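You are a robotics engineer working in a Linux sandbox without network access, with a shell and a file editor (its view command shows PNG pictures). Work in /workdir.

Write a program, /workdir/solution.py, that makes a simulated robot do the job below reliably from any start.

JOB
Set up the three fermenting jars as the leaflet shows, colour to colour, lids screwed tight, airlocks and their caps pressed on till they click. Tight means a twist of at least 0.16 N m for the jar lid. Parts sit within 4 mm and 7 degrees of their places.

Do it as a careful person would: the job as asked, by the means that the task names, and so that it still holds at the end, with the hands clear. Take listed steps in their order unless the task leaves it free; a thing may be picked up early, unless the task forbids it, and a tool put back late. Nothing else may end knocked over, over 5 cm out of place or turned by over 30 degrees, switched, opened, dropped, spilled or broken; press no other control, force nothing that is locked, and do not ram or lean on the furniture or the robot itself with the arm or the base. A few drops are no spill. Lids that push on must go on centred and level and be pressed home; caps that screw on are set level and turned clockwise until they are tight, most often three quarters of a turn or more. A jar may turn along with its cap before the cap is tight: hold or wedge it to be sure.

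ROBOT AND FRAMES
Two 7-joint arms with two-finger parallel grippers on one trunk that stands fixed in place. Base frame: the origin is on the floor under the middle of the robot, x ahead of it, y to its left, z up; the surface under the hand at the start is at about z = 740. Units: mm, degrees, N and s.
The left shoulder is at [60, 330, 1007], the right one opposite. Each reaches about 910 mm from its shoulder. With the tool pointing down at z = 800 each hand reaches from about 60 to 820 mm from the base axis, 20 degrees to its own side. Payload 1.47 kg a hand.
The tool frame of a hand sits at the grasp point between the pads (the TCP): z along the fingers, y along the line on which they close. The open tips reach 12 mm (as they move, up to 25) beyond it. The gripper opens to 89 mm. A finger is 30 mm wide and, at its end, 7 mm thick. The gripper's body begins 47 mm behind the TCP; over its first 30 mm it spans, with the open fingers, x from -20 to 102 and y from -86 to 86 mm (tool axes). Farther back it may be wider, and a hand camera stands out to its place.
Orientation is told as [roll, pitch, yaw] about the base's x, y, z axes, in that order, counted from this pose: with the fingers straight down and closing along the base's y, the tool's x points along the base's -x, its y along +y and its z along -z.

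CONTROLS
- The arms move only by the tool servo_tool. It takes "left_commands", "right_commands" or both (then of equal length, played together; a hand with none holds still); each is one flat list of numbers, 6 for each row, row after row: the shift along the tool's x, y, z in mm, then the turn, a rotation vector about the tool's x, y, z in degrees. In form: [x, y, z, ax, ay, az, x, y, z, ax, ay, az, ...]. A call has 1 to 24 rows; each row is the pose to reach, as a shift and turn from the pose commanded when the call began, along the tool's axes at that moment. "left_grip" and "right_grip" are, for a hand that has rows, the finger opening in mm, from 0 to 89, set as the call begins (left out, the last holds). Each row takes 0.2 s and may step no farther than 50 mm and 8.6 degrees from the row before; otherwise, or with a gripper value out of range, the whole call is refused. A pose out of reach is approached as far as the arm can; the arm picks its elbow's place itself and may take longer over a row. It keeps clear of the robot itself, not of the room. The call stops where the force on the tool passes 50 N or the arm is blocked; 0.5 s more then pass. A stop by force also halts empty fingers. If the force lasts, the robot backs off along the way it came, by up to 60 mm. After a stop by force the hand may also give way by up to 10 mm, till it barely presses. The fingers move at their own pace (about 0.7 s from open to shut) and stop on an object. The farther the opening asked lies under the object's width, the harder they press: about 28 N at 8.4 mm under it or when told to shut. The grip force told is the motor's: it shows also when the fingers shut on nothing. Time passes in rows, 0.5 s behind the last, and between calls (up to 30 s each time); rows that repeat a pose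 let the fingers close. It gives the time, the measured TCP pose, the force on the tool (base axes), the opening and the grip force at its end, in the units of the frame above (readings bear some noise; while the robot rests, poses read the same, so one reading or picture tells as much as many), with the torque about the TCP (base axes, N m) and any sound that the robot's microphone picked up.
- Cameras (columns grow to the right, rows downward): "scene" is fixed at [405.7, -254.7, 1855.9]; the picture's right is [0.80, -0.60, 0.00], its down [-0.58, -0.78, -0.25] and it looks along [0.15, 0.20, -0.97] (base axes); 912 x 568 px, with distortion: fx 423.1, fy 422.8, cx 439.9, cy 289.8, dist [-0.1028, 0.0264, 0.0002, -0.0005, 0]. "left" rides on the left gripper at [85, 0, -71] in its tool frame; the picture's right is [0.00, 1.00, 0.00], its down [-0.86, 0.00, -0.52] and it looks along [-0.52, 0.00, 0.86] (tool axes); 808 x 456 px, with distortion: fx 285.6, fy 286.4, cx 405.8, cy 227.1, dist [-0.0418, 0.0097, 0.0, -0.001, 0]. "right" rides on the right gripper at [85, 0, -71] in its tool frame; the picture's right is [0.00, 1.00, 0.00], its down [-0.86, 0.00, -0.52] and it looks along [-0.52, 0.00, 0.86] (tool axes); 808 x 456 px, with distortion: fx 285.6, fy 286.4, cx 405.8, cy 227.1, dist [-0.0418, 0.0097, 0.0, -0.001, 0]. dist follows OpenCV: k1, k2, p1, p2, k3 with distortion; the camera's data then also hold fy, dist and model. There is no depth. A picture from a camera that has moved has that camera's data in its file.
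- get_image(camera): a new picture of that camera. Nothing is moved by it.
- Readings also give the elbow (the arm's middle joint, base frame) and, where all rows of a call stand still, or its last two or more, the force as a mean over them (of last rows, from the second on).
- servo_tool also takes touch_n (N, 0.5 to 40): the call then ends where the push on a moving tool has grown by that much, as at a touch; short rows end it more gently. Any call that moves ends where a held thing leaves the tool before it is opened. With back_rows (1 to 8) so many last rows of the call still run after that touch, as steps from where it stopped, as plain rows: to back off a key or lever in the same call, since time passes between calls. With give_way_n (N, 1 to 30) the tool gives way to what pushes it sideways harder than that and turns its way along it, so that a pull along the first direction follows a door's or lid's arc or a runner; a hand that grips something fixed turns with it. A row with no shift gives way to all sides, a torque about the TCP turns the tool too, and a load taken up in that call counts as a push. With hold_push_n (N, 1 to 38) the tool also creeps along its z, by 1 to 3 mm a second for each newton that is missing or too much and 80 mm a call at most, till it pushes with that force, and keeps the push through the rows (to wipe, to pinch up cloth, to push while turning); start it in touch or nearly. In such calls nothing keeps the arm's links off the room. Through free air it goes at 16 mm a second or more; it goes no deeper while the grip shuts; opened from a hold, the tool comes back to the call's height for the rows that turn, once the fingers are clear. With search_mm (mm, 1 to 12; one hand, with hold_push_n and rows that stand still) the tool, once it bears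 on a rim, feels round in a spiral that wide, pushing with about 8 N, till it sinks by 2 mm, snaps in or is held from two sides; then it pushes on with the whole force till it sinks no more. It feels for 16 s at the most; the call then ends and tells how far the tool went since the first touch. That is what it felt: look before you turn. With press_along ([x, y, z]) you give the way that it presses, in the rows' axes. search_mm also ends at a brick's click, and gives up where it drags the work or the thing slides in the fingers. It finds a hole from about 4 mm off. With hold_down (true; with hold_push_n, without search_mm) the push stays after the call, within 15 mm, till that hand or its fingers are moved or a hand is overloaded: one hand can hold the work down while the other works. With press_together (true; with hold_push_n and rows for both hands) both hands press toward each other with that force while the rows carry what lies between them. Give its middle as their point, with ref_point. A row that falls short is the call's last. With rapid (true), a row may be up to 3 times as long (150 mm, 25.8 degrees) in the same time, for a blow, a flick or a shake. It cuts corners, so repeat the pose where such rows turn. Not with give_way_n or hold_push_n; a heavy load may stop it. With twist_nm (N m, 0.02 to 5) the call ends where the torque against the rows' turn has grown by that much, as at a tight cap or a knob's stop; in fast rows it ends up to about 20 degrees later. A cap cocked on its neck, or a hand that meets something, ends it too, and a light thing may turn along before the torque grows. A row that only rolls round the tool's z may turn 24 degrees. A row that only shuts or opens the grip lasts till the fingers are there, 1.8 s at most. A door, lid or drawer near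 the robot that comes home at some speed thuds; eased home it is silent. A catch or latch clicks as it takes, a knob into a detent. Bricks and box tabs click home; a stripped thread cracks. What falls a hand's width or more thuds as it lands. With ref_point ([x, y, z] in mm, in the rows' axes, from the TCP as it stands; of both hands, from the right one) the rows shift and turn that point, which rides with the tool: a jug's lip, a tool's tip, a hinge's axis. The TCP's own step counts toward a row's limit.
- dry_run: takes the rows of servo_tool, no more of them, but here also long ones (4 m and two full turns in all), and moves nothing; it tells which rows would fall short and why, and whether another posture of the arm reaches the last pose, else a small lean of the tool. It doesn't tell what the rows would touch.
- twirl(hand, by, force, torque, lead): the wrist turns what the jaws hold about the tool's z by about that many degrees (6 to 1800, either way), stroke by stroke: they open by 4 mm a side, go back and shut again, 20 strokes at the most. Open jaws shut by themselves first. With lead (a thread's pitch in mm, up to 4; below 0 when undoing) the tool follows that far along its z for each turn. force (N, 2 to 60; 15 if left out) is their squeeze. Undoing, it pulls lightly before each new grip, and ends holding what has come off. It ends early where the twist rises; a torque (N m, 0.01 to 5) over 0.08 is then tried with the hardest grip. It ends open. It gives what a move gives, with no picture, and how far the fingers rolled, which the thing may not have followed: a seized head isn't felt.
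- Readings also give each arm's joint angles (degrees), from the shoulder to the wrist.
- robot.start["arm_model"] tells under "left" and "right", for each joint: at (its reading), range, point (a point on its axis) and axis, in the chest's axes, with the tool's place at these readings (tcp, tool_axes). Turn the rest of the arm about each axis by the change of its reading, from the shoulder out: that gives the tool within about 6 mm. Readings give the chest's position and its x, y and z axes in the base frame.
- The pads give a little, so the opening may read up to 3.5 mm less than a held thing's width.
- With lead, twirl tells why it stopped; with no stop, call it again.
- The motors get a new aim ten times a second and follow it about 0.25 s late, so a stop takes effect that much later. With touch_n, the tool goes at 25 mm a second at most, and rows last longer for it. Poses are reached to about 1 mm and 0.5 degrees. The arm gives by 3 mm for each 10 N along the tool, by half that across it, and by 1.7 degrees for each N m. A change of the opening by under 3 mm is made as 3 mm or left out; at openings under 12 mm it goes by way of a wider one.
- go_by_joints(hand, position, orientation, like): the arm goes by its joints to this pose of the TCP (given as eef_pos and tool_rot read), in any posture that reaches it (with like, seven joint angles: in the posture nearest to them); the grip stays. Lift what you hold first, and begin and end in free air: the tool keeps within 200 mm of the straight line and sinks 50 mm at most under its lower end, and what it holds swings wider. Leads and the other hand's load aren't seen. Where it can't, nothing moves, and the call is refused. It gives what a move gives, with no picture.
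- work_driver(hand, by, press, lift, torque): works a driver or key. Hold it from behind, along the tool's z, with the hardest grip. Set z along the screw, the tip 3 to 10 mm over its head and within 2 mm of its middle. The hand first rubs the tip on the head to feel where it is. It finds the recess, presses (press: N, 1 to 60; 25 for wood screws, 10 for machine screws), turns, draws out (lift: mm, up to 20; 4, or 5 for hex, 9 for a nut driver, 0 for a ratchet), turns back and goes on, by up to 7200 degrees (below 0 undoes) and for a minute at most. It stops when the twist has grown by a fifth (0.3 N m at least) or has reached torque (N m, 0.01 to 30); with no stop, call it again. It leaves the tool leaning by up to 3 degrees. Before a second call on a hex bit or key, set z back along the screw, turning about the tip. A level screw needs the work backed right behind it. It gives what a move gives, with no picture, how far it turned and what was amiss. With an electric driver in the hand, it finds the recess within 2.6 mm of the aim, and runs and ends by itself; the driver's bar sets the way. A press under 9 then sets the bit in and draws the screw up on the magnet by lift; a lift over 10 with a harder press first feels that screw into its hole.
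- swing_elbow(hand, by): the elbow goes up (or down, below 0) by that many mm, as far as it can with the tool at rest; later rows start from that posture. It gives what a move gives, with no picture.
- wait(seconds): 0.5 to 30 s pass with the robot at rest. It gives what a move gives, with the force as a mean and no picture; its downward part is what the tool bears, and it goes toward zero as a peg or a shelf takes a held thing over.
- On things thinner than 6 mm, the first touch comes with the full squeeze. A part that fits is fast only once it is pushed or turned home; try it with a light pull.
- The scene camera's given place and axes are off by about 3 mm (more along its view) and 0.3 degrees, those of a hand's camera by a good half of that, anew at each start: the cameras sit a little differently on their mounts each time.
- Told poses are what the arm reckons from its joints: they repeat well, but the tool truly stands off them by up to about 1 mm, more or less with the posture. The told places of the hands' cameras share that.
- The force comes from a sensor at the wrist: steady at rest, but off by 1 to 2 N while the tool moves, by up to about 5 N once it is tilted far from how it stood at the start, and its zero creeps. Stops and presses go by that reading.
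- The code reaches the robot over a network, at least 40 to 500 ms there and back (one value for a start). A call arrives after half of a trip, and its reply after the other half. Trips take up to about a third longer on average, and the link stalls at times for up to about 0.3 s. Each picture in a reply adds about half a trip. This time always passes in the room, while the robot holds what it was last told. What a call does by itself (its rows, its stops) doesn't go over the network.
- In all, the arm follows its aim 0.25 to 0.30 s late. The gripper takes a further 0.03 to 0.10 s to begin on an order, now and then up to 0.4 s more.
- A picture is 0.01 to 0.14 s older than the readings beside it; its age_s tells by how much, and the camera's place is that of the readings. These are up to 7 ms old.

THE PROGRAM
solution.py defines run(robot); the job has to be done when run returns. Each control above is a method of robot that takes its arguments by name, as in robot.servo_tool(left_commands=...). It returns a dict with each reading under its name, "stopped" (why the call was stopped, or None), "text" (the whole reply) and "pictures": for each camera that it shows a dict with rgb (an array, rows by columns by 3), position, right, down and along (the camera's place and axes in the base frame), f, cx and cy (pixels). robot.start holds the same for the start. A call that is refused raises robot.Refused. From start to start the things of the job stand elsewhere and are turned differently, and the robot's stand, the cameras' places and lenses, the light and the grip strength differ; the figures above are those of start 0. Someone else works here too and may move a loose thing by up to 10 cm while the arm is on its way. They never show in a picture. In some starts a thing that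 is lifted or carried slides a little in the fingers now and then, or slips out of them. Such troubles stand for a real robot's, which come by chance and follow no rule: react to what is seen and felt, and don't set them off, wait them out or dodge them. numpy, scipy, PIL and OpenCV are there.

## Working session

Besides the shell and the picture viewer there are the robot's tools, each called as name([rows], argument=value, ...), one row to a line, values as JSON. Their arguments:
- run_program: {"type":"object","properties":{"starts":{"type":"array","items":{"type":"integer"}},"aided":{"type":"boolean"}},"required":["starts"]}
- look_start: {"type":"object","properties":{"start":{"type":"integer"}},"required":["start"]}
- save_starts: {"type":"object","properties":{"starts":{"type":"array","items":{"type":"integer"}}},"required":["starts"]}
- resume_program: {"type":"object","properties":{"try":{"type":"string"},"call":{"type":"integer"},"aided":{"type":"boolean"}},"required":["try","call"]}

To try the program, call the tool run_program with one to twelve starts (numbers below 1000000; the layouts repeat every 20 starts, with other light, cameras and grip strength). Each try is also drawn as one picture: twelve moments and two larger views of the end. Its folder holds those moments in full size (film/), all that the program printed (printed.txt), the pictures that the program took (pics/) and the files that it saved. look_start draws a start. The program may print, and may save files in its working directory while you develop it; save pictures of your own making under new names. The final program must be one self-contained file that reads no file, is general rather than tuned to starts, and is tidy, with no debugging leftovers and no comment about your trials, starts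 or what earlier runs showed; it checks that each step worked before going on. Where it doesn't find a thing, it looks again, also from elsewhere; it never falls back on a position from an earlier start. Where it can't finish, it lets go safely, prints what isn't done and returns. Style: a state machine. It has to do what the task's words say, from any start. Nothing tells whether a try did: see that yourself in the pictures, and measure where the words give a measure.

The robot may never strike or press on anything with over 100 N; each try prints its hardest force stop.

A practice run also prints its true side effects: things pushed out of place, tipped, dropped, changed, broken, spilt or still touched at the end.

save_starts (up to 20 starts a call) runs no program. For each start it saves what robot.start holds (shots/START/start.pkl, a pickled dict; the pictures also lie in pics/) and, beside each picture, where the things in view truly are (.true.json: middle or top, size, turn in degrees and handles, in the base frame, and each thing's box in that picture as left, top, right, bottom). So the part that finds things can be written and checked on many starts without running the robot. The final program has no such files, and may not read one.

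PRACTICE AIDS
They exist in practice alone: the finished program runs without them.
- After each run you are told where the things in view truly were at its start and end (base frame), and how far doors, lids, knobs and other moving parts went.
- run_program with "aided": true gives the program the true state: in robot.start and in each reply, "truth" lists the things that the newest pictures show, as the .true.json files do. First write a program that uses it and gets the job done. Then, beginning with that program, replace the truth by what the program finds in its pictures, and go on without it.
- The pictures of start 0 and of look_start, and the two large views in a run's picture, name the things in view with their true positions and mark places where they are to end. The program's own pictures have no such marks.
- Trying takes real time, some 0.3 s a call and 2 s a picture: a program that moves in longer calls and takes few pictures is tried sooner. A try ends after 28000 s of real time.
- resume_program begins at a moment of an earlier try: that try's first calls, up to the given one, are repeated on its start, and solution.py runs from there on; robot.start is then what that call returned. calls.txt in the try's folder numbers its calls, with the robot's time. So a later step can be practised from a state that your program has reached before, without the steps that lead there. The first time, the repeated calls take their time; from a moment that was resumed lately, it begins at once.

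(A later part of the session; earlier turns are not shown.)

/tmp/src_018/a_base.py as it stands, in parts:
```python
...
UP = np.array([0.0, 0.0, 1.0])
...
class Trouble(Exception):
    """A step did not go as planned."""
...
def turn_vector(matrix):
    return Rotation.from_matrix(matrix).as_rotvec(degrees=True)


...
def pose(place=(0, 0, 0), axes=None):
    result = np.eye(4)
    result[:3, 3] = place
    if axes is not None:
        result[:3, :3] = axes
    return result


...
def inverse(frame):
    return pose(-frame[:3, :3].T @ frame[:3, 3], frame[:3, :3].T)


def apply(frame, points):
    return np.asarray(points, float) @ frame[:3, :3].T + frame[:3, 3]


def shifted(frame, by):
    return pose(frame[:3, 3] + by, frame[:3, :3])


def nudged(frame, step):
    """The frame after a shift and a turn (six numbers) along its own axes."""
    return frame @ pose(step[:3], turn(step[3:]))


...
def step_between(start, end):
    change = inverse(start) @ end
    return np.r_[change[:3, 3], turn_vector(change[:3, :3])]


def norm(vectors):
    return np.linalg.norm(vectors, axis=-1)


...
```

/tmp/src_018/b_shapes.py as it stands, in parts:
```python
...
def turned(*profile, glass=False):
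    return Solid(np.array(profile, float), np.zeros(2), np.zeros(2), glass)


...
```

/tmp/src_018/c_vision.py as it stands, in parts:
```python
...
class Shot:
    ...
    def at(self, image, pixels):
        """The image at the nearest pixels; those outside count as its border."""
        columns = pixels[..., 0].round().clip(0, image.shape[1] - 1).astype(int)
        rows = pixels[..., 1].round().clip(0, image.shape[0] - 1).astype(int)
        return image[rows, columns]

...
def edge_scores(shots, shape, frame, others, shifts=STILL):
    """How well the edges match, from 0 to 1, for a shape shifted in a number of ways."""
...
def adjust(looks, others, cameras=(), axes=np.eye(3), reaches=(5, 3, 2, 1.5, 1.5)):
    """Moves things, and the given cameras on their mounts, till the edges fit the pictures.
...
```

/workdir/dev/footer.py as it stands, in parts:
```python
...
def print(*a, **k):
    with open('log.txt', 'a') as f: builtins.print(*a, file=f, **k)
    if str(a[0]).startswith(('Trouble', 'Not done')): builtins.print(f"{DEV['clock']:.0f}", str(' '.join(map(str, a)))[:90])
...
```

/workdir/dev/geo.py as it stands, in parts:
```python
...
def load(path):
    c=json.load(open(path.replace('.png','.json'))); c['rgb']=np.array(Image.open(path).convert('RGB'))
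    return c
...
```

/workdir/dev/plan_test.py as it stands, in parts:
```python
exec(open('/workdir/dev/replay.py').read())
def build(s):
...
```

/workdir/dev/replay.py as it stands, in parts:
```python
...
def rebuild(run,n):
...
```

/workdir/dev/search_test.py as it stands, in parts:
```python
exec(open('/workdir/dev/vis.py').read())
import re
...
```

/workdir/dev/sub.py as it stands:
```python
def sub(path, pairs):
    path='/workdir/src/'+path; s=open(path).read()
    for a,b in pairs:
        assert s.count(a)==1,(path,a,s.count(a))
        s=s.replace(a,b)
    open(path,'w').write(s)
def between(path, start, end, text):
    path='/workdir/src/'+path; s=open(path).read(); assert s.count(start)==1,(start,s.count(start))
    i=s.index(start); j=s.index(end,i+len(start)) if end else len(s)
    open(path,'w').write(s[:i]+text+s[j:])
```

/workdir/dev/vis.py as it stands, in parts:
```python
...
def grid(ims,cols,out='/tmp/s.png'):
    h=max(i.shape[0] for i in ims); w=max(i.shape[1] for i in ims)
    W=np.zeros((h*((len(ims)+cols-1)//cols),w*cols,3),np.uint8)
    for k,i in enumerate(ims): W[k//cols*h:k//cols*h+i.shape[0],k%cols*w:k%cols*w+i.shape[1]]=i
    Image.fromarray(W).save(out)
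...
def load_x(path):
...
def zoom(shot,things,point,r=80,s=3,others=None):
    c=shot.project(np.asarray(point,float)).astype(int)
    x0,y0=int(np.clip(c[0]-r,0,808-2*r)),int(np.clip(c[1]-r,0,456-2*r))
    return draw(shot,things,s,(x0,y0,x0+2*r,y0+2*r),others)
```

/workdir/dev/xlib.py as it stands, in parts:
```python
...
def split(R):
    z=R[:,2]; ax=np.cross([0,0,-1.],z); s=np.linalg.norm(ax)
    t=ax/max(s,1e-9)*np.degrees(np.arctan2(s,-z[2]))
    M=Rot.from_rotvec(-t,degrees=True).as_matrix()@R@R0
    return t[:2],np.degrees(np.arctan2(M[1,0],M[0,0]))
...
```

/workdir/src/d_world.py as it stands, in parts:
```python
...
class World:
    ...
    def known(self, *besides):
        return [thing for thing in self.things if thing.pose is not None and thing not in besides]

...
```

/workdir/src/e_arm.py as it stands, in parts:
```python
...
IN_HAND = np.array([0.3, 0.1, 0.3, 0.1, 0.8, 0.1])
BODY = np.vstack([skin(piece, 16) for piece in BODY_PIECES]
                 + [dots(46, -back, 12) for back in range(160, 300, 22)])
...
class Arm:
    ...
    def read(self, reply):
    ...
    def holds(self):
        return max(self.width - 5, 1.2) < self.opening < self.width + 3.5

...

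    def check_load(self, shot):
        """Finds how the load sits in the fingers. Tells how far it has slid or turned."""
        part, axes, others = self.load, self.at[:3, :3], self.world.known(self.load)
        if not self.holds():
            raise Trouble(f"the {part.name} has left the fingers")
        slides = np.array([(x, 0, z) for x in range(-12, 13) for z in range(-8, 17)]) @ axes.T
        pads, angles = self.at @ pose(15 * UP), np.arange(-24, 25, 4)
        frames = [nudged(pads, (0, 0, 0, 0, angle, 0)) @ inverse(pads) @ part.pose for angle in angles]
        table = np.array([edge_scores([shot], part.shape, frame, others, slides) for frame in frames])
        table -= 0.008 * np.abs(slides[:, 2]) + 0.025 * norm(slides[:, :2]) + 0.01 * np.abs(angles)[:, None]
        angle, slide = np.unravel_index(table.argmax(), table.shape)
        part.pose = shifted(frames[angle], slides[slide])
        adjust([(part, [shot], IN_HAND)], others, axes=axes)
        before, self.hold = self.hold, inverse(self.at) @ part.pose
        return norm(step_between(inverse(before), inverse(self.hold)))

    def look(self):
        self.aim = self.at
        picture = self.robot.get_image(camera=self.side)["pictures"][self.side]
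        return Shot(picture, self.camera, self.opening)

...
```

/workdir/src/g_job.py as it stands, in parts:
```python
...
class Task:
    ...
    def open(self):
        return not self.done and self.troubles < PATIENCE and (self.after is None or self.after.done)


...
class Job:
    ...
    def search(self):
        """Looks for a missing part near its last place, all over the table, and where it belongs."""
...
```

View /tmp/s.png

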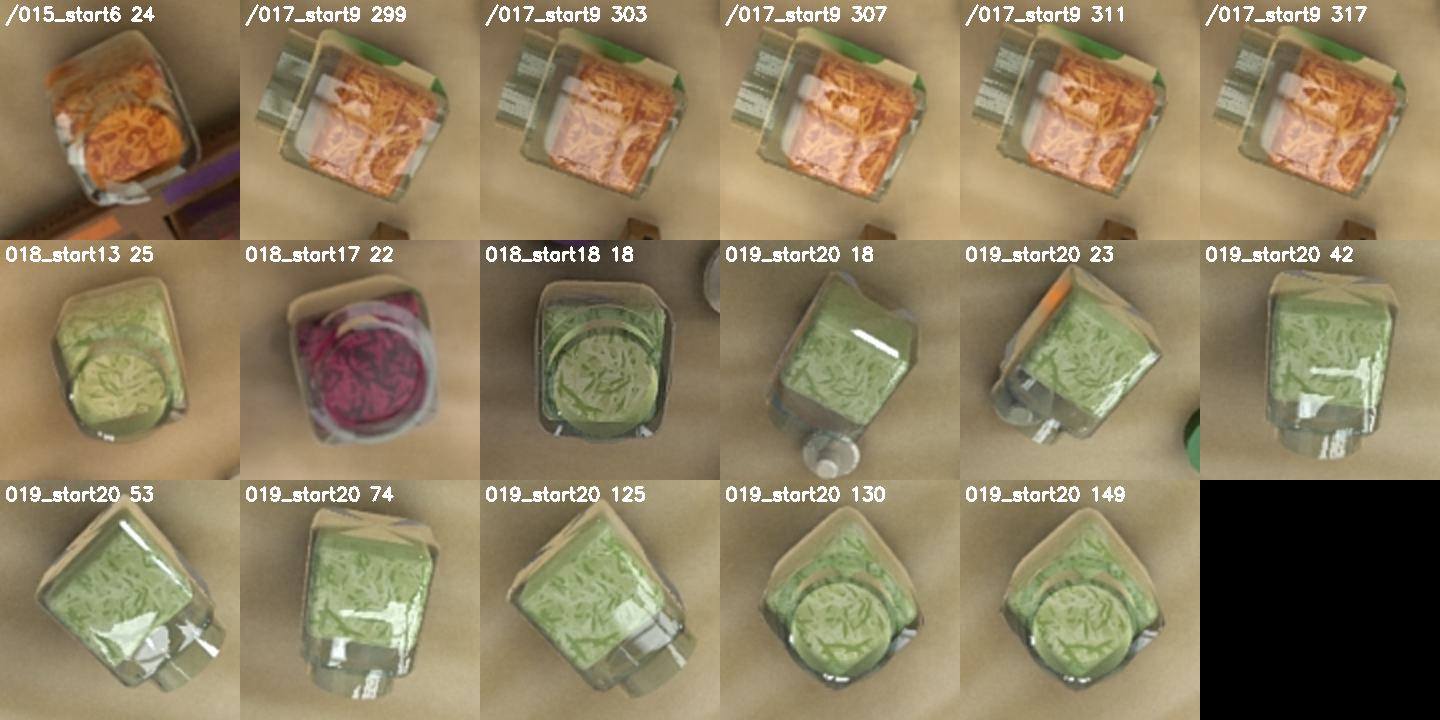

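```bash
cd /workdir; n=$(grep -n "green airlock at" runs/019_start31/log.txt | head -1 | cut -d: -f1); sed -n "$n,+75p" runs/019_start31/log.txt | grep -v elbow | cut -c1-190
```

```text
== 596 cpu 36 green airlock at [ 579.5 -415.8  757. ] -> green lid: right w 33.6 cost 3.6 leans [30, 60] psi [152, 79]
      x52 measure green airlock False 0.00 moved [0. 0. 0.] [0. 0. 0.]
      seek green airlock [ 517. -391.] 0.46
      x52 measure bell True 0.59 moved [ 1.8 -0.8  0. ] [ 0.  0. -0.]
Trouble: the green airlock, or something beside it, has been moved
   604 recover r [ 595.9 -431.4  901.7] yaw -45 lean 30 o 47.5 j [0, 45, -28, 66, 30, 102, -163]
== 604 cpu 37 green airlock at [ 517.2 -390.5  757. ] -> green lid: right w 33.6 cost 6.1 leans [0, 0] psi [-24, -90] VIA [ 625.1 -364.4  757. ]
      x53 measure green airlock True 0.21 moved [ 0.7  0.2 -0. ] [ 0.   0.  -0.7]
      snap green airlock [-7.3  3.4  0. ]
   612 approach r [ 528.  -397.8  840.4] yaw 147 lean 0 o 47.5 j [42, 18, -52, 126, 20, 45, 10]
      lower 5 from [ 0.2  0.8 39.9] to [ 0.1 -0.1  0.6] touch False  F [-0.2 -0.1 -0.6] M [0.03, -0.03, -0.01] o 47.5
   618 grasp r [ 521.8 -394.   776.3] yaw 148 lean 0 o 33.1 j [36, 25, -44, 128, 30, 37, 2]
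      x54 in hand green airlock [0.3 0.1 0.1 0.  0.2 0. ] score 0.56
      lower 4 from [ 0.   0.  15.5] to [0.5 0.2 6.7] touch True part-goal [ 200.8 -184.9  -71.4] F [-0.5  0.  -0.7] M [0.0, -0.07, -0.01] o 33.1
   630 set_down r [ 618.2 -412.6  841.6] yaw 82 lean 1 o 42.6 j [19, 30, -32, 104, 20, 52, 76]
== 630 cpu 38 green airlock at [ 620.  -399.9  757. ] -> green lid: right w 33.6 cost 3.0 leans [45, 45] psi [109, 72]
      x55 measure green airlock True 0.46 moved [-0.2  0.1 -0. ] [-0.   0.   0.3]
      x55 measure green cap True 0.62 moved [-1.  -0.7 -0. ] [ 0. -0. -0.]
   637 approach r [ 616.3 -425.6  835.7] yaw -98 lean 45 o 47.5 j [-34, 38, 11, 94, 40, 69, -128]
      lower 5 from [ 0.1 -0.2 38.8] to [-0.1  0.   0.4] touch False  F [-0.8 -1.1  0. ] M [0.12, -0.08, -0.06] o 47.1
   644 grasp r [ 615.4 -425.7  770.7] yaw -98 lean 45 o 32.7 j [-32, 44, 9, 94, 41, 64, -132]
   652 carry r [ 417.9 -168.4  914. ] yaw -58 lean 45 o 32.7 j [-36, -17, 79, 137, -32, 60, -60]
      x56 in hand green airlock [-3.   0.  -2.8  0.  -0.7 -0. ] score 0.15
      x56 measure green lid True 0.49 moved [-1.5 -0.3 -0. ] [0. 0. 0.]
      lower 5 from [-0.4 -0.  23.8] to [ 0.3  0.3 -0.4] touch False part-goal [ 0.2  0.1 -9.4] F [-0.1  0.1 -1.2] M [-0.08, -0.07, 0.01] o 32.7
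   658 seat r [ 415.6 -167.1  909.1] yaw -58 lean 44 o 32.7 j [-36, -16, 80, 137, -33, 59, -59]
      x57 in hand green airlock [-0.9 -0.  -0.9 -0.  -0.5  0. ] score 0.18
      x57 measure green lid True 0.48 moved [ 0.1 -0.1  0. ] [ 0.  0. -0.]
      lower 5 from [-0.4 -0.9 23.9] to [ 0.6  0.  -0.3] touch False part-goal [ 0.2  0.7 -9.3] F [-0.3 -0.1 -1.2] M [-0.06, -0.08, 0.03] o 32.7
   665 seat r [ 415.5 -167.3  907.9] yaw -59 lean 44 o 32.7 j [-35, -15, 78, 138, -34, 59, -58]
      x58 in hand green airlock [-0.1 -0.  -0.2 -0.   0.3  0. ] score 0.16
      x58 measure green lid True 0.48 moved [-0.  -0.   0.1] [0. 0. 0.]
      lower 5 from [-0.1  0.3 23.9] to [ 0.2 -1.1 -0.7] touch False part-goal [ 0.3 -2.4 -9.7] F [-0.4  0.  -1.2] M [-0.08, -0.09, 0.03] o 32.7
   671 seat r [ 415.6 -169.4  907.6] yaw -58 lean 44 o 32.7 j [-34, -13, 78, 138, -36, 60, -57]
      x59 in hand green airlock [ 0.1 -0.   0.1 -0.  -0.4  0. ] score 0.17
      x59 measure green lid True 0.47 moved [-0.  0.  0.] [ 0.  0. -0.]
      lower 5 from [ 0.4 -0.4 23.5] to [-0.2 -0.3 -0.3] touch False part-goal [ 0.6  1.1 -9.3] F [-0.2  0.  -1. ] M [-0.04, -0.05, 0.02] o 32.7
      x62 measure green lid True 0.57 moved [-0.2  0.9  0.2] [-0.  0. -0.]
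Trouble: the green airlock does not go in
   698 recover r [ 497.6 -182.7  992.1] yaw -42 lean 0 o 32.7 j [-10, -3, 28, 115, 1, 67, -121]
   702 carry r [ 420.  -167.5  908. ] yaw -73 lean 44 o 32.7 j [-6, 8, 53, 126, -44, 80, -39]
      x63 in hand green airlock [ 4.2 -0.   3.2 -0.   8.4  0. ] score 0.20
Trouble: the green airlock has slid in the fingers
   703 recover r [ 418.8 -167.1  919.7] yaw -73 lean 44 o 32.7 j [-6, 6, 53, 126, -42, 80, -41]
   706 carry r [ 415.7 -166.1  911.1] yaw -58 lean 52 o 32.7 j [-4, 4, 55, 134, -53, 77, -42]
      x64 in hand green airlock [ 7.8  0.   3.5  0.   7.7 -0. ] score 0.27
Trouble: the green airlock has slid in the fingers
      straighten [ -4.   1.  55. 134. -51.  77. -44.] -> r [ 479.9 -280.3 1070.3] yaw -180 lean 0 o 32.7 j [2, -11, 4, 112, 1, 80, 6]
   714 recover r [ 479.9 -280.3 1070.3] yaw -180 lean 0 o 32.7 j [2, -11, 4, 112, 1, 80, 6]
   721 carry r [ 410.8 -167.5  915.9] yaw -43 lean 60 o 32.7 j [19, -5, 35, 144, -63, 70, -43]
      x65 in hand green airlock [-6.1  0.  -5.2  0.   3.  -0. ] score 0.28
Trouble: the green airlock has slid in the fingers
   723 recover r [ 410.5 -167.4  928.2] yaw -43 lean 60 o 32.7 j [19, -7, 34, 144, -61, 70, -45]
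   723 carry r [ 410.5 -167.4  928.2] yaw -43 lean 60 o 32.7 j [19, -7, 34, 144, -61, 70, -45]
Trouble: the right arm did not get there (None)
   731 recover r [524.5   0.1 811.8] yaw 0 lean 27 o 32.7 j [13, 52, 27, 70, -6, 84, -143]
Trouble: the right arm did not get there (None)
   737 recover r [512.5   0.9 798.1] yaw 0 lean 28 o 32.7 j [14, 52, 26, 72, -5, 83, -144]
      x66 in hand green airlock [-2.1  0.  -1.   0.  -0.3 -0. ] score 0.11
      lower 4 from [ 0.9  0.1 18.8] to [ 2.3 -0.3 17. ] touch True part-goal [ 43.5 179.7 -61. ] F [ 0.   0.1 -0.2] M [-0.03, 0.0, 0.01] o 32.7
   747 set_down r [521.3  -0.7 851.3] yaw -0 lean 28 o 42.2 j [13, 50, 28, 68, -5, 89, -143]
== 747 cpu 42 green airlock at [499.9  -0.  757. ] -> green lid: right w 33.6 cost 3.6 leans [30, 60] psi [151, 79]
      x67 measure green airlock False 0.00 moved [0. 0. 0.] [0. 0. 0.]
      seek green airlock [519.   3.] 0.41
Trouble: the green airlock, or something beside it, has been moved
   754 recover r [524.3  -1.  903.7] yaw -0 lean 30 o 47.1 j [14, 52, 29, 56, -4, 101, -142]
== 754 cpu 43 green airlock at [519.1   3.2 757. ] -> green lid: left w 33.6 cost 4.2 leans [30, 60] psi [-150, -103]
      x68 measure green airlock True 0.39 moved [0.2 0.9 0. ] [ 0. -0. -0.]
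   770 approach l [541.6   2.8 840.3] yaw 2 lean 30 o 47.9 j [31, 55, -6, 55, 19, 97, -154]
      lower 5 from [ 0.1 -0.3 39.8] to [ 0.4  0.3 -0.2] touch False  F [-1.   1.9  0. ] M [-0.24, -0.1, 0.17] o 47.9
```

```bash
cd /workdir; grep -n "Trouble" runs/019_start39/log.txt; n=$(grep -n "beetroot jar at" runs/019_start39/log.txt | head -1 | cut -d: -f1); sed -n "$n,+40p" runs/019_start39/log.txt | grep -v elbow | cut -c1-190;  n=$(grep -n "orange airlock at" runs/019_start39/log.txt | head -1 | cut -d: -f1); sed -n "$n,+40p" runs/019_start39/log.txt | grep -v elbow | cut -c1-190
```

```text
64:Trouble: the beetroot jar does not go in
227:Trouble: the orange airlock does not go in
== 160 cpu 25 beetroot jar at [718.8 262.2 778. ] -> stand: left w 55.4 cost 0.0 leans [0, 0] psi [-10, 20]
      x21 measure beetroot jar True 0.45 moved [-1.1 -0.1 -0. ] [-0.   0.   0.5]
      x21 measure weight True 0.51 moved [-1.7 -0.7 -0. ] [ 0. -0.  0.]
      x21 measure bell True 0.24 moved [ 0.6  3.  -0. ] [ 0. -0.  0.]
      snap beetroot jar [-0.8 -0.5 -0. ]
   163 approach l [718.4 262.5 861.7] yaw 164 lean 0 o 69.5 j [12, 44, -9, 70, 7, 66, -14]
      lower 5 from [ 0.3 -0.2 40.1] to [-0.1 -0.2 -0.4] touch False  F [-0.3 -0.1  0.2] M [0.01, -0.05, 0.0] o 69.5
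   170 grasp l [716.8 261.5 797.6] yaw 164 lean 0 o 56.7 j [12, 48, -9, 74, 8, 57, -14]
   174 carry l [644.2  71.  839.3] yaw 175 lean 0 o 56.7 j [30, 41, -9, 81, 7, 59, 16]
      x22 in hand beetroot jar [-0.6  0.  -0.1 -0.  -0.1  0. ] score 0.41
      x22 measure stand True 0.44 moved [-1.3 -1.2 -0. ] [-0. -0. -0.]
      lower 6 from [-0.  -0.7 33.2] to [-0.   0.  24.4] touch True part-goal [-0.  -0.1 14.4] F [-0.5 -1.1 -2.4] M [0.01, -0.05, 0.01] o 56.5
   180 seat l [644.1  70.3 839.8] yaw 175 lean 0 o 56.5 j [30, 40, -9, 81, 7, 59, 16]
      x23 in hand beetroot jar [-0.2  0.   0.1  0.  -0.1 -0. ] score 0.42
      lower 6 from [-0.5 -0.1 33.3] to [-0.3 -0.5 23.7] touch True part-goal [-0.4  0.2 13.7] F [-0.5 -0.2 -2.4] M [0.04, -0.07, -0.01] o 56.5
   186 seat l [643.7  69.7 840.6] yaw 175 lean 1 o 56.5 j [30, 40, -9, 82, 6, 58, 16]
      x24 in hand beetroot jar [-0.  -0.   0.3  0.1 -0.1 -0. ] score 0.43
      lower 6 from [-0.8  0.2 32.3] to [ 0.5  0.2 24.7] touch True part-goal [ 0.4 -1.1 14.7] F [-0.6 -0.3 -2.3] M [0.07, -0.06, 0.0] o 56.5
   191 seat l [643.9  68.8 840.5] yaw 176 lean 0 o 56.5 j [30, 40, -8, 81, 7, 59, 16]
      x25 in hand beetroot jar [-0.2  0.1 -0.   0.1 -0.   0. ] score 0.42
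      lower 6 from [ 0.2 -0.8 32.7] to [-0.4 -0.3 25. ] touch True part-goal [ 0.6  0.6 15. ] F [-0.8 -0.8 -2.2] M [-0.08, -0.05, 0.02] o 56.5
      x28 measure stand True 0.67 moved [ 1.9 -0.2  0. ] [-0.  -0.   0.1]
Trouble: the beetroot jar does not go in
   214 recover l [642.3  64.6 992.2] yaw -84 lean 0 o 56.5 j [38, 37, -23, 63, 14, 82, 114]
   219 carry l [645.4  69.9 840.3] yaw 176 lean 1 o 56.5 j [29, 40, -7, 81, 5, 58, 17]
      x29 in hand beetroot jar [ 0.1 -0.   0.   0.   0.2  0. ] score 0.42
      lower 6 from [ 0.3  0.3 32.9] to [-0.2  0.1  9.8] touch True part-goal [-1.7 -0.1 -0.2] F [-0.6 -0.1 -1.6] M [0.01, -0.07, 0.0] o 56.1
   225 seat l [643.1  69.4 809.9] yaw 176 lean 0 o 56.1 j [29, 43, -6, 82, 5, 55, 17]
      x30 sits beetroot jar True 0.46
   230 verify l [644.   69.5 898. ] yaw 176 lean 0 o 65.5 j [29, 37, -7, 76, 4, 67, 17]
== 230 cpu 28 cabbage jar at [789.4 370.4 778. ] -> stand: left w 55.4 cost 0.7 leans [15, 15] psi [-20, 25]
      x31 measure cabbage jar True 0.48 moved [-0.8 -0.  -0. ] [ 0.  -0.   1.4]
      x31 measure purple lid True 0.38 moved [-0.2  2.3  0. ] [ 0. -0.  0.]
   233 approach l [787.4 370.7 862.7] yaw 165 lean 15 o 69.5 j [-2, 48, -4, 68, 10, 50, -25]
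      lower 5 from [-0.4 -0.2 39.3] to [0.4 0.2 0.3] touch False  F [-0.1  0.4 -0.2] M [-0.06, -0.02, -0.02] o 69.5
   240 grasp l [786.3 371.  797.8] yaw 166 lean 15 o 56.1 j [-2, 53, -3, 71, 11, 42, -25]
   246 carry l [567.1  75.8 837.8] yaw 175 lean 15 o 56.1 j [35, 20, -8, 118, -7, 28, 30]
      x32 in hand cabbage jar [-0.7 -0.1  0.3  0.  -0.9 -0. ] score 0.47
      lower 6 from [-0.2 -0.3 33.3] to [-0.1 -0.  24.3] touch True part-goal [-0.1 -0.2 14.3] F [ 0.3 -0.1 -2.8] M [0.01, 0.04, 0.01] o 56.1
   251 seat l [566.1  75.7 839.5] yaw 175 lean 16 o 56.1 j [36, 20, -8, 120, -8, 26, 31]
      x33 in hand cabbage jar [-0.1  0.   0.3  0.  -0.  -0. ] score 0.48
== 569 cpu 36 orange airlock at [652.8 -37.6 757. ] -> orange lid: left w 33.6 cost 6.2 leans [0, 0] psi [-66, -74] VIA [665.1 204.4 757. ]
      x56 measure orange airlock True 0.41 moved [ 1.8  0.7 -0. ] [-0.   0.   0.2]
      x56 measure stand True 0.58 moved [ 2.1 -0.1 -0. ] [-0. -0.  0.]
      x56 measure bell True 0.51 moved [ 1.5  0.1 -0. ] [ 0.   0.  -0.1]
      x56 measure bell True 0.56 moved [ 0.7 -2.  -0. ] [ 0.  0. -0.]
   572 approach l [654.9 -24.4 840.7] yaw 83 lean 0 o 47.7 j [22, 55, 17, 56, -15, 70, -60]
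      lower 5 from [-0.1 -0.1 39.5] to [-0.9  0.3 -0.1] touch False  F [-0.5  0.8 -0.1] M [-0.12, -0.09, -0.02] o 47.7
   579 grasp l [655.1 -23.5 776. ] yaw 83 lean 0 o 34.0 j [22, 60, 16, 59, -16, 63, -59]
      x57 in hand orange airlock [ 0.3 -0.3  0.2 -0.   0.2 -0.1] score 0.51
      lower 4 from [ 0.2 -0.3 15.8] to [0.4 0.3 6.2] touch True part-goal [-55.3 138.9 -72.3] F [-0.4  0.9  0. ] M [-0.17, -0.1, -0.01] o 34.0
   592 set_down l [658.1 253.  840.8] yaw 98 lean 1 o 42.8 j [-3, 34, 13, 92, -10, 56, -69]
== 592 cpu 37 orange airlock at [660.  239.9 757. ] -> orange lid: left w 33.6 cost 3.0 leans [45, 45] psi [-92, 92]
      x58 measure orange airlock True 0.39 moved [-1.9 -0.6 -0. ] [0. 0. 0.]
   594 approach l [656.3 265.5 835.2] yaw 98 lean 45 o 48.1 j [-36, 41, 36, 99, 30, 50, -110]
      lower 5 from [ 0.5  0.1 39.9] to [-0.5  0.3 -0.1] touch False  F [1.7 1.2 0.4] M [-0.09, 0.18, -0.2] o 48.1
   602 grasp l [654.  265.7 770.1] yaw 98 lean 45 o 33.6 j [-24, 45, 20, 98, 43, 49, -122]
   612 carry l [721.4  79.7 914.3] yaw -95 lean 46 o 33.6 j [7, 50, 1, 61, 48, 72, 76]
      x59 in hand orange airlock [-0.7  0.1  1.8 -0.  -2.8  0. ] score 0.55
      x59 measure stand False 0.08 moved [0. 0. 0.] [0. 0. 0.]
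      x59 measure orange lid True 0.22 moved [ 0.5 -0.1  0.1] [0. 0. 0.]
      lower 5 from [ 0.2 -0.1 23.5] to [-0.3  0.  20.4] touch True part-goal [-0.6 -0.2 11.5] F [1.3 0.7 1.3] M [-0.07, 0.13, -0.12] o 33.6
   617 seat l [721.9  79.7 914.1] yaw -95 lean 42 o 33.6 j [9, 50, 0, 60, 45, 73, 79]
      x60 in hand orange airlock [-0.8  0.   0.2 -0.   1.1  0. ] score 0.58
      x60 measure stand False 0.08 moved [0. 0. 0.] [0. 0. 0.]
      x60 measure orange lid True 0.26 moved [ 0.3 -0.2 -0. ] [0. 0. 0.]
      lower 5 from [-0.6  0.1 23.3] to [ 0.5  0.7 20.8] touch True part-goal [ 0.2  1.  11.9] F [1.4 1.1 1. ] M [-0.07, 0.14, -0.15] o 33.6
   622 seat l [722.   81.1 913.3] yaw -95 lean 44 o 33.6 j [8, 50, 0, 61, 46, 72, 77]
      x61 in hand orange airlock [ 0.  -0.  -0.1 -0.   0.6  0. ] score 0.54
      x61 measure stand False 0.08 moved [0. 0. 0.] [0. 0. 0.]
      x61 measure orange lid True 0.23 moved [ 0.2 -0.4  0. ] [0. 0. 0.]
      lower 5 from [ 0.   0.3 24. ] to [ 0.5 -0.1 20.9] touch True part-goal [ 0.4 -1.3 11.9] F [1.1 1.1 1.1] M [-0.07, 0.09, -0.1] o 33.6
   627 seat l [722.1  79.1 913.7] yaw -95 lean 44 o 33.6 j [8, 51, 0, 60, 46, 73, 78]
      x62 in hand orange airlock [ 0.1  0.1  0.7 -0.   0.4  0. ] score 0.55
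      x62 measure stand False 0.08 moved [0. 0. 0.] [0. 0. 0.]
      x62 measure orange lid True 0.27 moved [ 0.1 -0.4 -0.1] [-0.  0.  0.]
      lower 5 from [-0.  -0.3 23.7] to [ 0.2  0.  20.7] touch True part-goal [ 1.4  0.9 11.7] F [1.2 0.9 1.3] M [-0.04, 0.14, -0.14] o 33.6
      x65 measure orange lid True 0.37 moved [-0.8  0.3  1. ] [ 0. -0.  0.]
Trouble: the orange airlock does not go in
   652 recover l [645.   66.9 992. ] yaw -84 lean 0 o 33.6 j [34, 37, -16, 62, 10, 82, 115]
```

```bash
cd /workdir; export OMP_NUM_THREADS=1; cat > /tmp/j5.py <<'E'
exec(open('/workdir/dev/vis.py').read())
ims=[]
for n in (53,54,55,56,63,64,65,66):
    shot,w,d=load_x(f'/workdir/runs/019_start31/x{n:03d}')
    im=zoom(shot,[d['part']],d['part'].middle,100,2); cv2.putText(im,f"{n} {d['state']}",(5,20),0,0.7,(255,255,255),2); ims.append(im)
grid(ims,4)
E
python3 /tmp/j5.py; grep -n "" runs/019_start31/calls.txt | awk -F: '$1>0' | grep -E " (72[0-9]|73[0-9])\.[0-9] " | cut -c1-220 | head
```

```text
301:301 721.3 s servo_tool
302:302 721.4 s get_image
303:303 722.9 s servo_tool
304:304 728.1 s servo_tool
305:305 729.7 s servo_tool
306:306 730.9 s servo_tool
307:307 734.1 s servo_tool
308:308 735.4 s servo_tool
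309:309 736.6 s servo_tool
```

View /tmp/s.png

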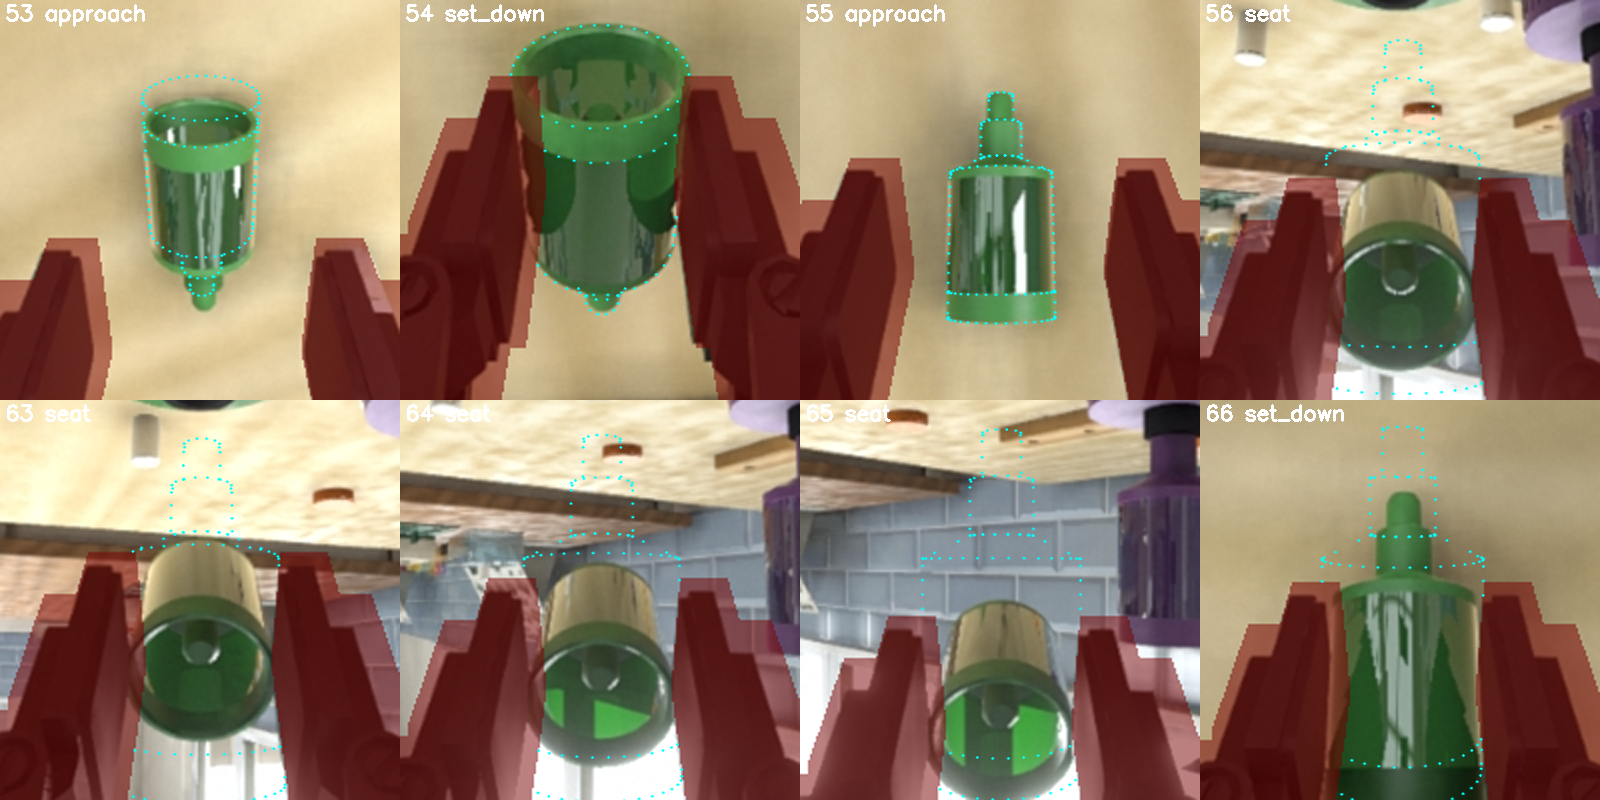

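```bash
cd /workdir; export OMP_NUM_THREADS=1; cat > /tmp/h.py <<'E'
import re,glob,collections,numpy as np
S=collections.defaultdict(list); low=[]
for f in sorted(glob.glob('/workdir/runs/01[89]_*/log.txt')):
    for l in open(f):
        m=re.search(r'x(\d+) in hand (.*?) \[(.*?)\] score (\S+)',l)
        if m:
            k=m[2].split()[-1]; S[k].append(float(m[4]))
            if float(m[4])<0.25: low.append((f.split('/')[-2],int(m[1]),k,float(m[4])))
for k,v in S.items(): print(k,len(v),np.percentile(v,[0,5,25,50,100]).round(2))
print(low)
import pickle; pickle.dump(low,open('/tmp/low.pkl','wb'))
E
python3 /tmp/h.py
```

```text
jar 93 [0.17 0.25 0.36 0.4  0.56]
weight 49 [0.27 0.31 0.36 0.41 0.52]
lid 54 [0.41 0.44 0.5  0.54 0.6 ]
airlock 110 [0.11 0.14 0.37 0.48 0.6 ]
bell 49 [0.42 0.43 0.48 0.51 0.66]
cap 43 [0.36 0.39 0.46 0.5  0.56]
slate 20 [0.41 0.42 0.44 0.48 0.56]
tamper 15 [0.4  0.4  0.42 0.45 0.67]
[('018_start18', 66, 'airlock', 0.16), ('018_start18', 67, 'airlock', 0.14), ('018_start18', 68, 'airlock', 0.16), ('018_start18', 69, 'airlock', 0.13), ('018_start18', 73, 'airlock', 0.14), ('018_start18', 74, 'airlock', 0.16), ('018_start18', 75, 'airlock', 0.14), ('018_start18', 76, 'airlock', 0.14), ('018_start18', 80, 'airlock', 0.17), ('019_start20', 27, 'jar', 0.18), ('019_start20', 28, 'jar', 0.18), ('019_start20', 29, 'jar', 0.17), ('019_start20', 30, 'jar', 0.17), ('019_start20', 41, 'jar', 0.24), ('019_start31', 56, 'airlock', 0.15), ('019_start31', 57, 'airlock', 0.18), ('019_start31', 58, 'airlock', 0.16), ('019_start31', 59, 'airlock', 0.17), ('019_start31', 63, 'airlock', 0.2), ('019_start31', 66, 'airlock', 0.11)]
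```

```bash
cd /workdir; export OMP_NUM_THREADS=1; cp -r src /tmp/src_019; cat > /tmp/e1.py <<'E'
exec(open('/workdir/dev/sub.py').read())
between('e_arm.py','    def check_load(self, shot):','    def look(self):','''    def fit_load(self, shot, frame, scale, caution):
        """The score and the pose of the load, slid and turned between the pads from a frame."""
        part, axes, others = self.load, self.at[:3, :3], self.world.known(self.load)
        slides = scale * np.array([(x, 0, z) for x in range(-12, 13) for z in range(-8, 17)]) @ axes.T
        pads, angles = self.at @ pose(15 * UP), scale * np.arange(-24, 25, 4) if caution else np.arange(-96, 97, 6)
        frames = [nudged(pads, (0, 0, 0, 0, angle, 0)) @ inverse(pads) @ frame for angle in angles]
        table = np.array([edge_scores([shot], part.shape, turned, others, slides) for turned in frames])
        table -= caution * (0.008 * np.abs(slides[:, 2]) + 0.025 * norm(slides[:, :2]) + 0.01 * np.abs(angles)[:, None])
        angle, slide = np.unravel_index(table.argmax(), table.shape)
        part.pose = shifted(frames[angle], slides[slide])
        adjust([(part, [shot], IN_HAND)], others, axes=axes)
        return edge_scores([shot], part.shape, part.pose, others)[0], part.pose

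    def check_load(self, shot):
        pass

''')
E
python3 /tmp/e1.py; cat > /tmp/h2.py <<'E'
exec(open('/workdir/dev/replay.py').read())
low=pickle.load(open('/tmp/low.pkl','rb'))
low=[l for l in low if l[1] not in (67,68,74,75,28,29,57,58)]+[('019_start20',34,'jar',.25),('019_start20',59,'jar',.28),('019_start20',62,'jar',.32),('019_start31',64,'c',.27),('019_start31',65,'c',.27),('019_start20',46,'jar',.42)]
ims=[]
for run,n,k,sc in low:
    shot,w,d,arms,arm=rebuild(run,n); part=arm.load; f0=arm.at@arm.hold
    t0=time.time(); s1,f1=arm.fit_load(shot,f0,1,1); s2,f2=arm.fit_load(shot,f0,1.6,0); s3,f3=arm.fit_load(shot,f2,1,0.3)
    print(run,n,k,sc,'narrow %.2f wide %.2f then %.2f'%(s1,s2,s3),step_between(arm.at@pose(apply(arm.hold,part.shape.middle)),pose(apply(f3,part.shape.middle),f3[:3,:3]@f0[:3,:3].T@arm.at[:3,:3])).round(),'%.1fs'%(time.time()-t0))
    im=zoom(shot,[part],part.middle,130,1); cv2.putText(im,f"{run[-7:]} {n} {s3:.2f}",(5,20),0,0.6,(255,255,255),2); ims.append(im)
grid(ims,6)
E
python3 /tmp/h2.py
```

```text
018_start18 66 airlock 0.16 narrow 0.16 wide 0.48 then 0.51 [-20.   0.  21.   0. -37.  -0.] 0.5s
018_start18 69 airlock 0.13 narrow 0.13 wide 0.40 then 0.28 [-18.   0.  24.  -0. -79.   0.] 0.5s
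018_start18 73 airlock 0.14 narrow 0.14 wide 0.50 then 0.51 [-18.   0.  21.  -0. -38.   0.] 0.5s
018_start18 76 airlock 0.14 narrow 0.14 wide 0.16 then 0.39 [  1.   0.  -5.   0. -79.  -0.] 0.4s
018_start18 80 airlock 0.17 narrow 0.17 wide 0.43 then 0.43 [ -9.   0.  10.   0. -78.  -0.] 0.4s
019_start20 27 jar 0.18 narrow 0.18 wide 0.13 then 0.29 [ -1.  -0.  22.   0. -26.   0.] 0.8s
019_start20 30 jar 0.17 narrow 0.17 wide 0.17 then 0.27 [ -0.  -0.  22.  -0. -26.   0.] 0.7s
019_start20 41 jar 0.24 narrow 0.24 wide 0.35 then 0.38 [-19.  -0.   1.  -0. -64.  -0.] 0.7s
019_start31 56 airlock 0.15 narrow 0.15 wide 0.57 then 0.62 [-34.  -0.  27.   0. -61.  -0.] 0.5s
019_start31 59 airlock 0.17 narrow 0.17 wide 0.52 then 0.61 [-27.  -0.  31.  -0. -55.   0.] 0.5s
019_start31 63 airlock 0.2 narrow 0.20 wide 0.32 then 0.54 [-20.  -0.  25.  -0. -76.   0.] 0.5s
019_start31 66 airlock 0.11 narrow 0.11 wide 0.52 then 0.47 [-13.   0.   3.   0. -29.  -0.] 0.5s
019_start20 34 jar 0.25 narrow 0.25 wide 0.33 then 0.39 [-11.  -0.  29.  -0. 101.   0.] 0.8s
019_start20 59 jar 0.28 narrow 0.28 wide 0.35 then 0.45 [-11.   0.  11.   0.  89.   0.] 0.7s
019_start20 62 jar 0.32 narrow 0.32 wide 0.42 then 0.46 [-10.  -0.  12.  -0.  90.  -0.] 0.7s
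019_start31 64 c 0.27 narrow 0.27 wide 0.57 then 0.56 [-41.  -0.  18.  -0. -92.   0.] 0.5s
019_start31 65 c 0.27 narrow 0.28 wide 0.53 then 0.54 [-38.  -0.  23.  -0. -73.   0.] 0.5s
019_start20 46 jar 0.42 narrow 0.42 wide 0.42 then 0.41 [-0. -0.  1. -0.  0.  0.] 0.7s
```

View /tmp/s.png

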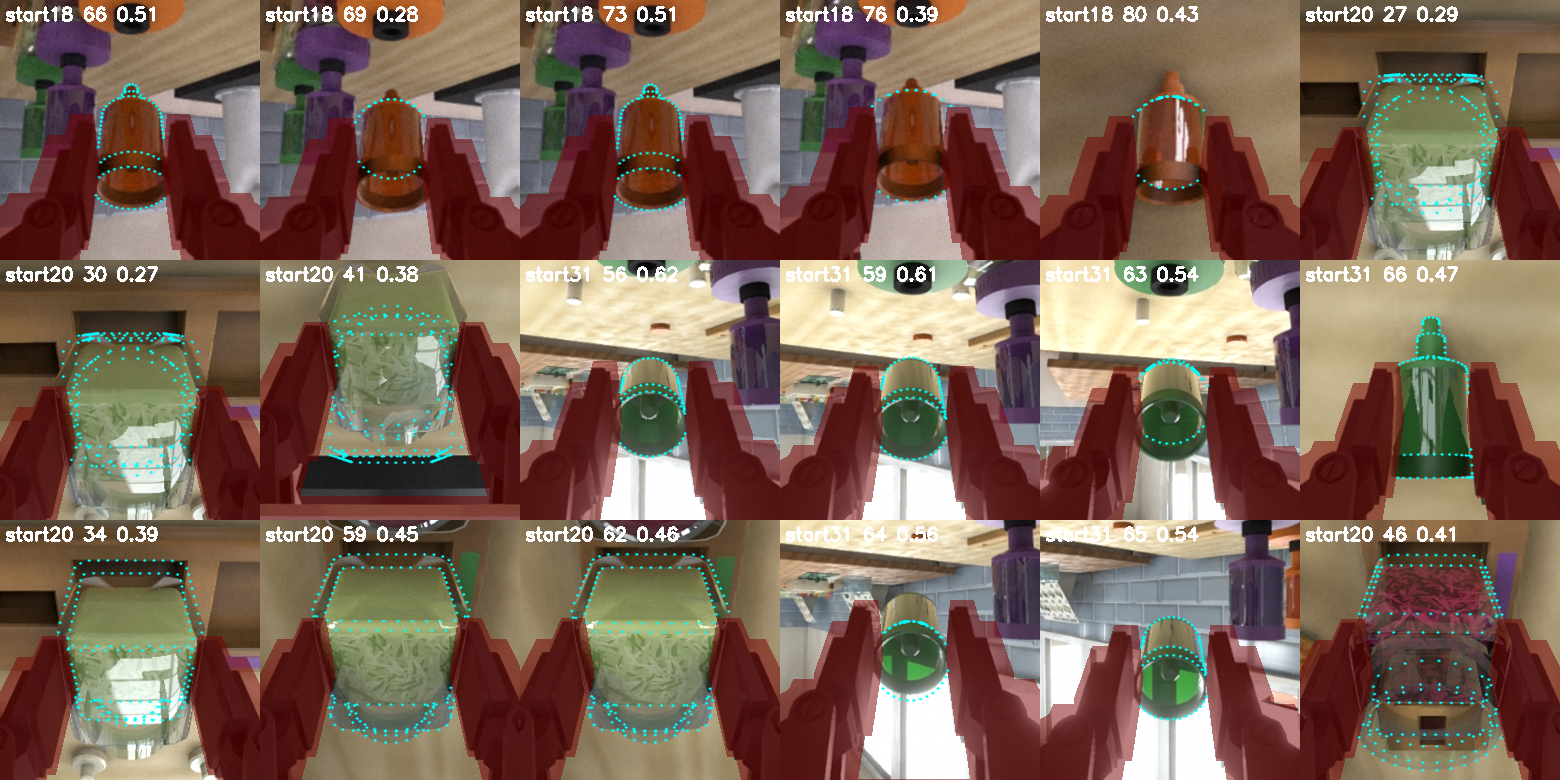

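```bash
cd /workdir; export OMP_NUM_THREADS=1; cat > /tmp/e1.py <<'E'
exec(open('/workdir/dev/sub.py').read())
between('e_arm.py','    def fit_load(self, shot','    def look(self):','''    def fit_load(self, shot, angles, caution):
        """The best score and pose of the load, slid between the pads and turned by one of some angles."""
        part, axes, others = self.load, self.at[:3, :3], self.world.known(self.load)
        slides, pads = SLIDES @ axes.T, pose(15 * UP)
        frames = [self.at @ nudged(pads, (0, 0, 0, 0, angle, 0)) @ inverse(pads) @ self.hold
                  for angle in angles]
        table = np.array([edge_scores([shot], part.shape, frame, others, slides) for frame in frames])
        table -= caution * (0.8 * abs(slides[:, 2]) + 2.5 * norm(slides[:, :2]) + abs(angles)[:, None])
        angle, slide = np.unravel_index(table.argmax(), table.shape)
        part.pose = shifted(frames[angle], slides[slide])
        adjust([(part, [shot], IN_HAND)], others, axes=axes)
        return edge_scores([shot], part.shape, part.pose, others)[0], part.pose

    def check_load(self, shot):
        """Finds how the load sits in the fingers. Tells how far it has slid or turned."""
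        if not self.holds():
            raise Trouble(f"the {self.load.name} has left the fingers")
        score, frame = self.fit_load(shot, np.arange(-24, 25, 4), 0.01)
        if score < WELL_HELD:
            swung = [self.fit_load(shot, angle + np.arange(-4, 5, 4), 0) for angle in range(-96, 97, 12)]
            score, frame = max((score + 0.11, frame), *swung, key=lambda fit: fit[0])
        before, self.hold, self.load.pose = self.hold, inverse(self.at) @ frame, frame
        return norm(step_between(inverse(before), inverse(self.hold)))

''')
sub('e_arm.py',[("BODY = np.vstack","SLIDES = np.array([(x, 0, z) for x in range(-18, 19) for z in range(-8, 19)])\nWELL_HELD = 0.33\nBODY = np.vstack")])
E
python3 /tmp/e1.py; sed -i 's/<0.25/<0.335/' /tmp/h.py; python3 /tmp/h.py >/dev/null; cat > /tmp/h2.py <<'E'
exec(open('/workdir/dev/replay.py').read())
low=pickle.load(open('/tmp/low.pkl','rb'))
ims=[]; quiet=[]
for run,n,k,sc in low:
    shot,w,d,arms,arm=rebuild(run,n); part=arm.load; f0=arm.at@arm.hold
    t0=time.time(); r=arm.check_load(shot); s3=edge_scores([shot],part.shape,part.pose,w.known(part))[0]
    if r<8 and sc>0.24: quiet.append((run[-7:],n,k,sc)); continue
    print(run,n,k,sc,'then %.2f'%s3,turn_vector(arm.at[:3,:3].T@part.pose[:3,:3]@f0[:3,:3].T@arm.at[:3,:3])[1].round(),'%.1fs'%(time.time()-t0),end=' | ')
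    im=zoom(shot,[part],part.middle,110,1); cv2.putText(im,f"{run[-7:]} {n} {s3:.2f}",(5,20),0,0.6,(255,255,255),2); ims.append(im)
print(); print(quiet); grid(ims,8)
E
python3 /tmp/h2.py
```

```text
Traceback (most recent call last):
  File "/tmp/h2.py", line 6, in <module>
    t0=time.time(); r=arm.check_load(shot); s3=edge_scores([shot],part.shape,part.pose,w.known(part))[0]
                      ~~~~~~~~~~~~~~^^^^^^
  File "e_arm", line 338, in check_load
Trouble: the weight has left the fingers
```

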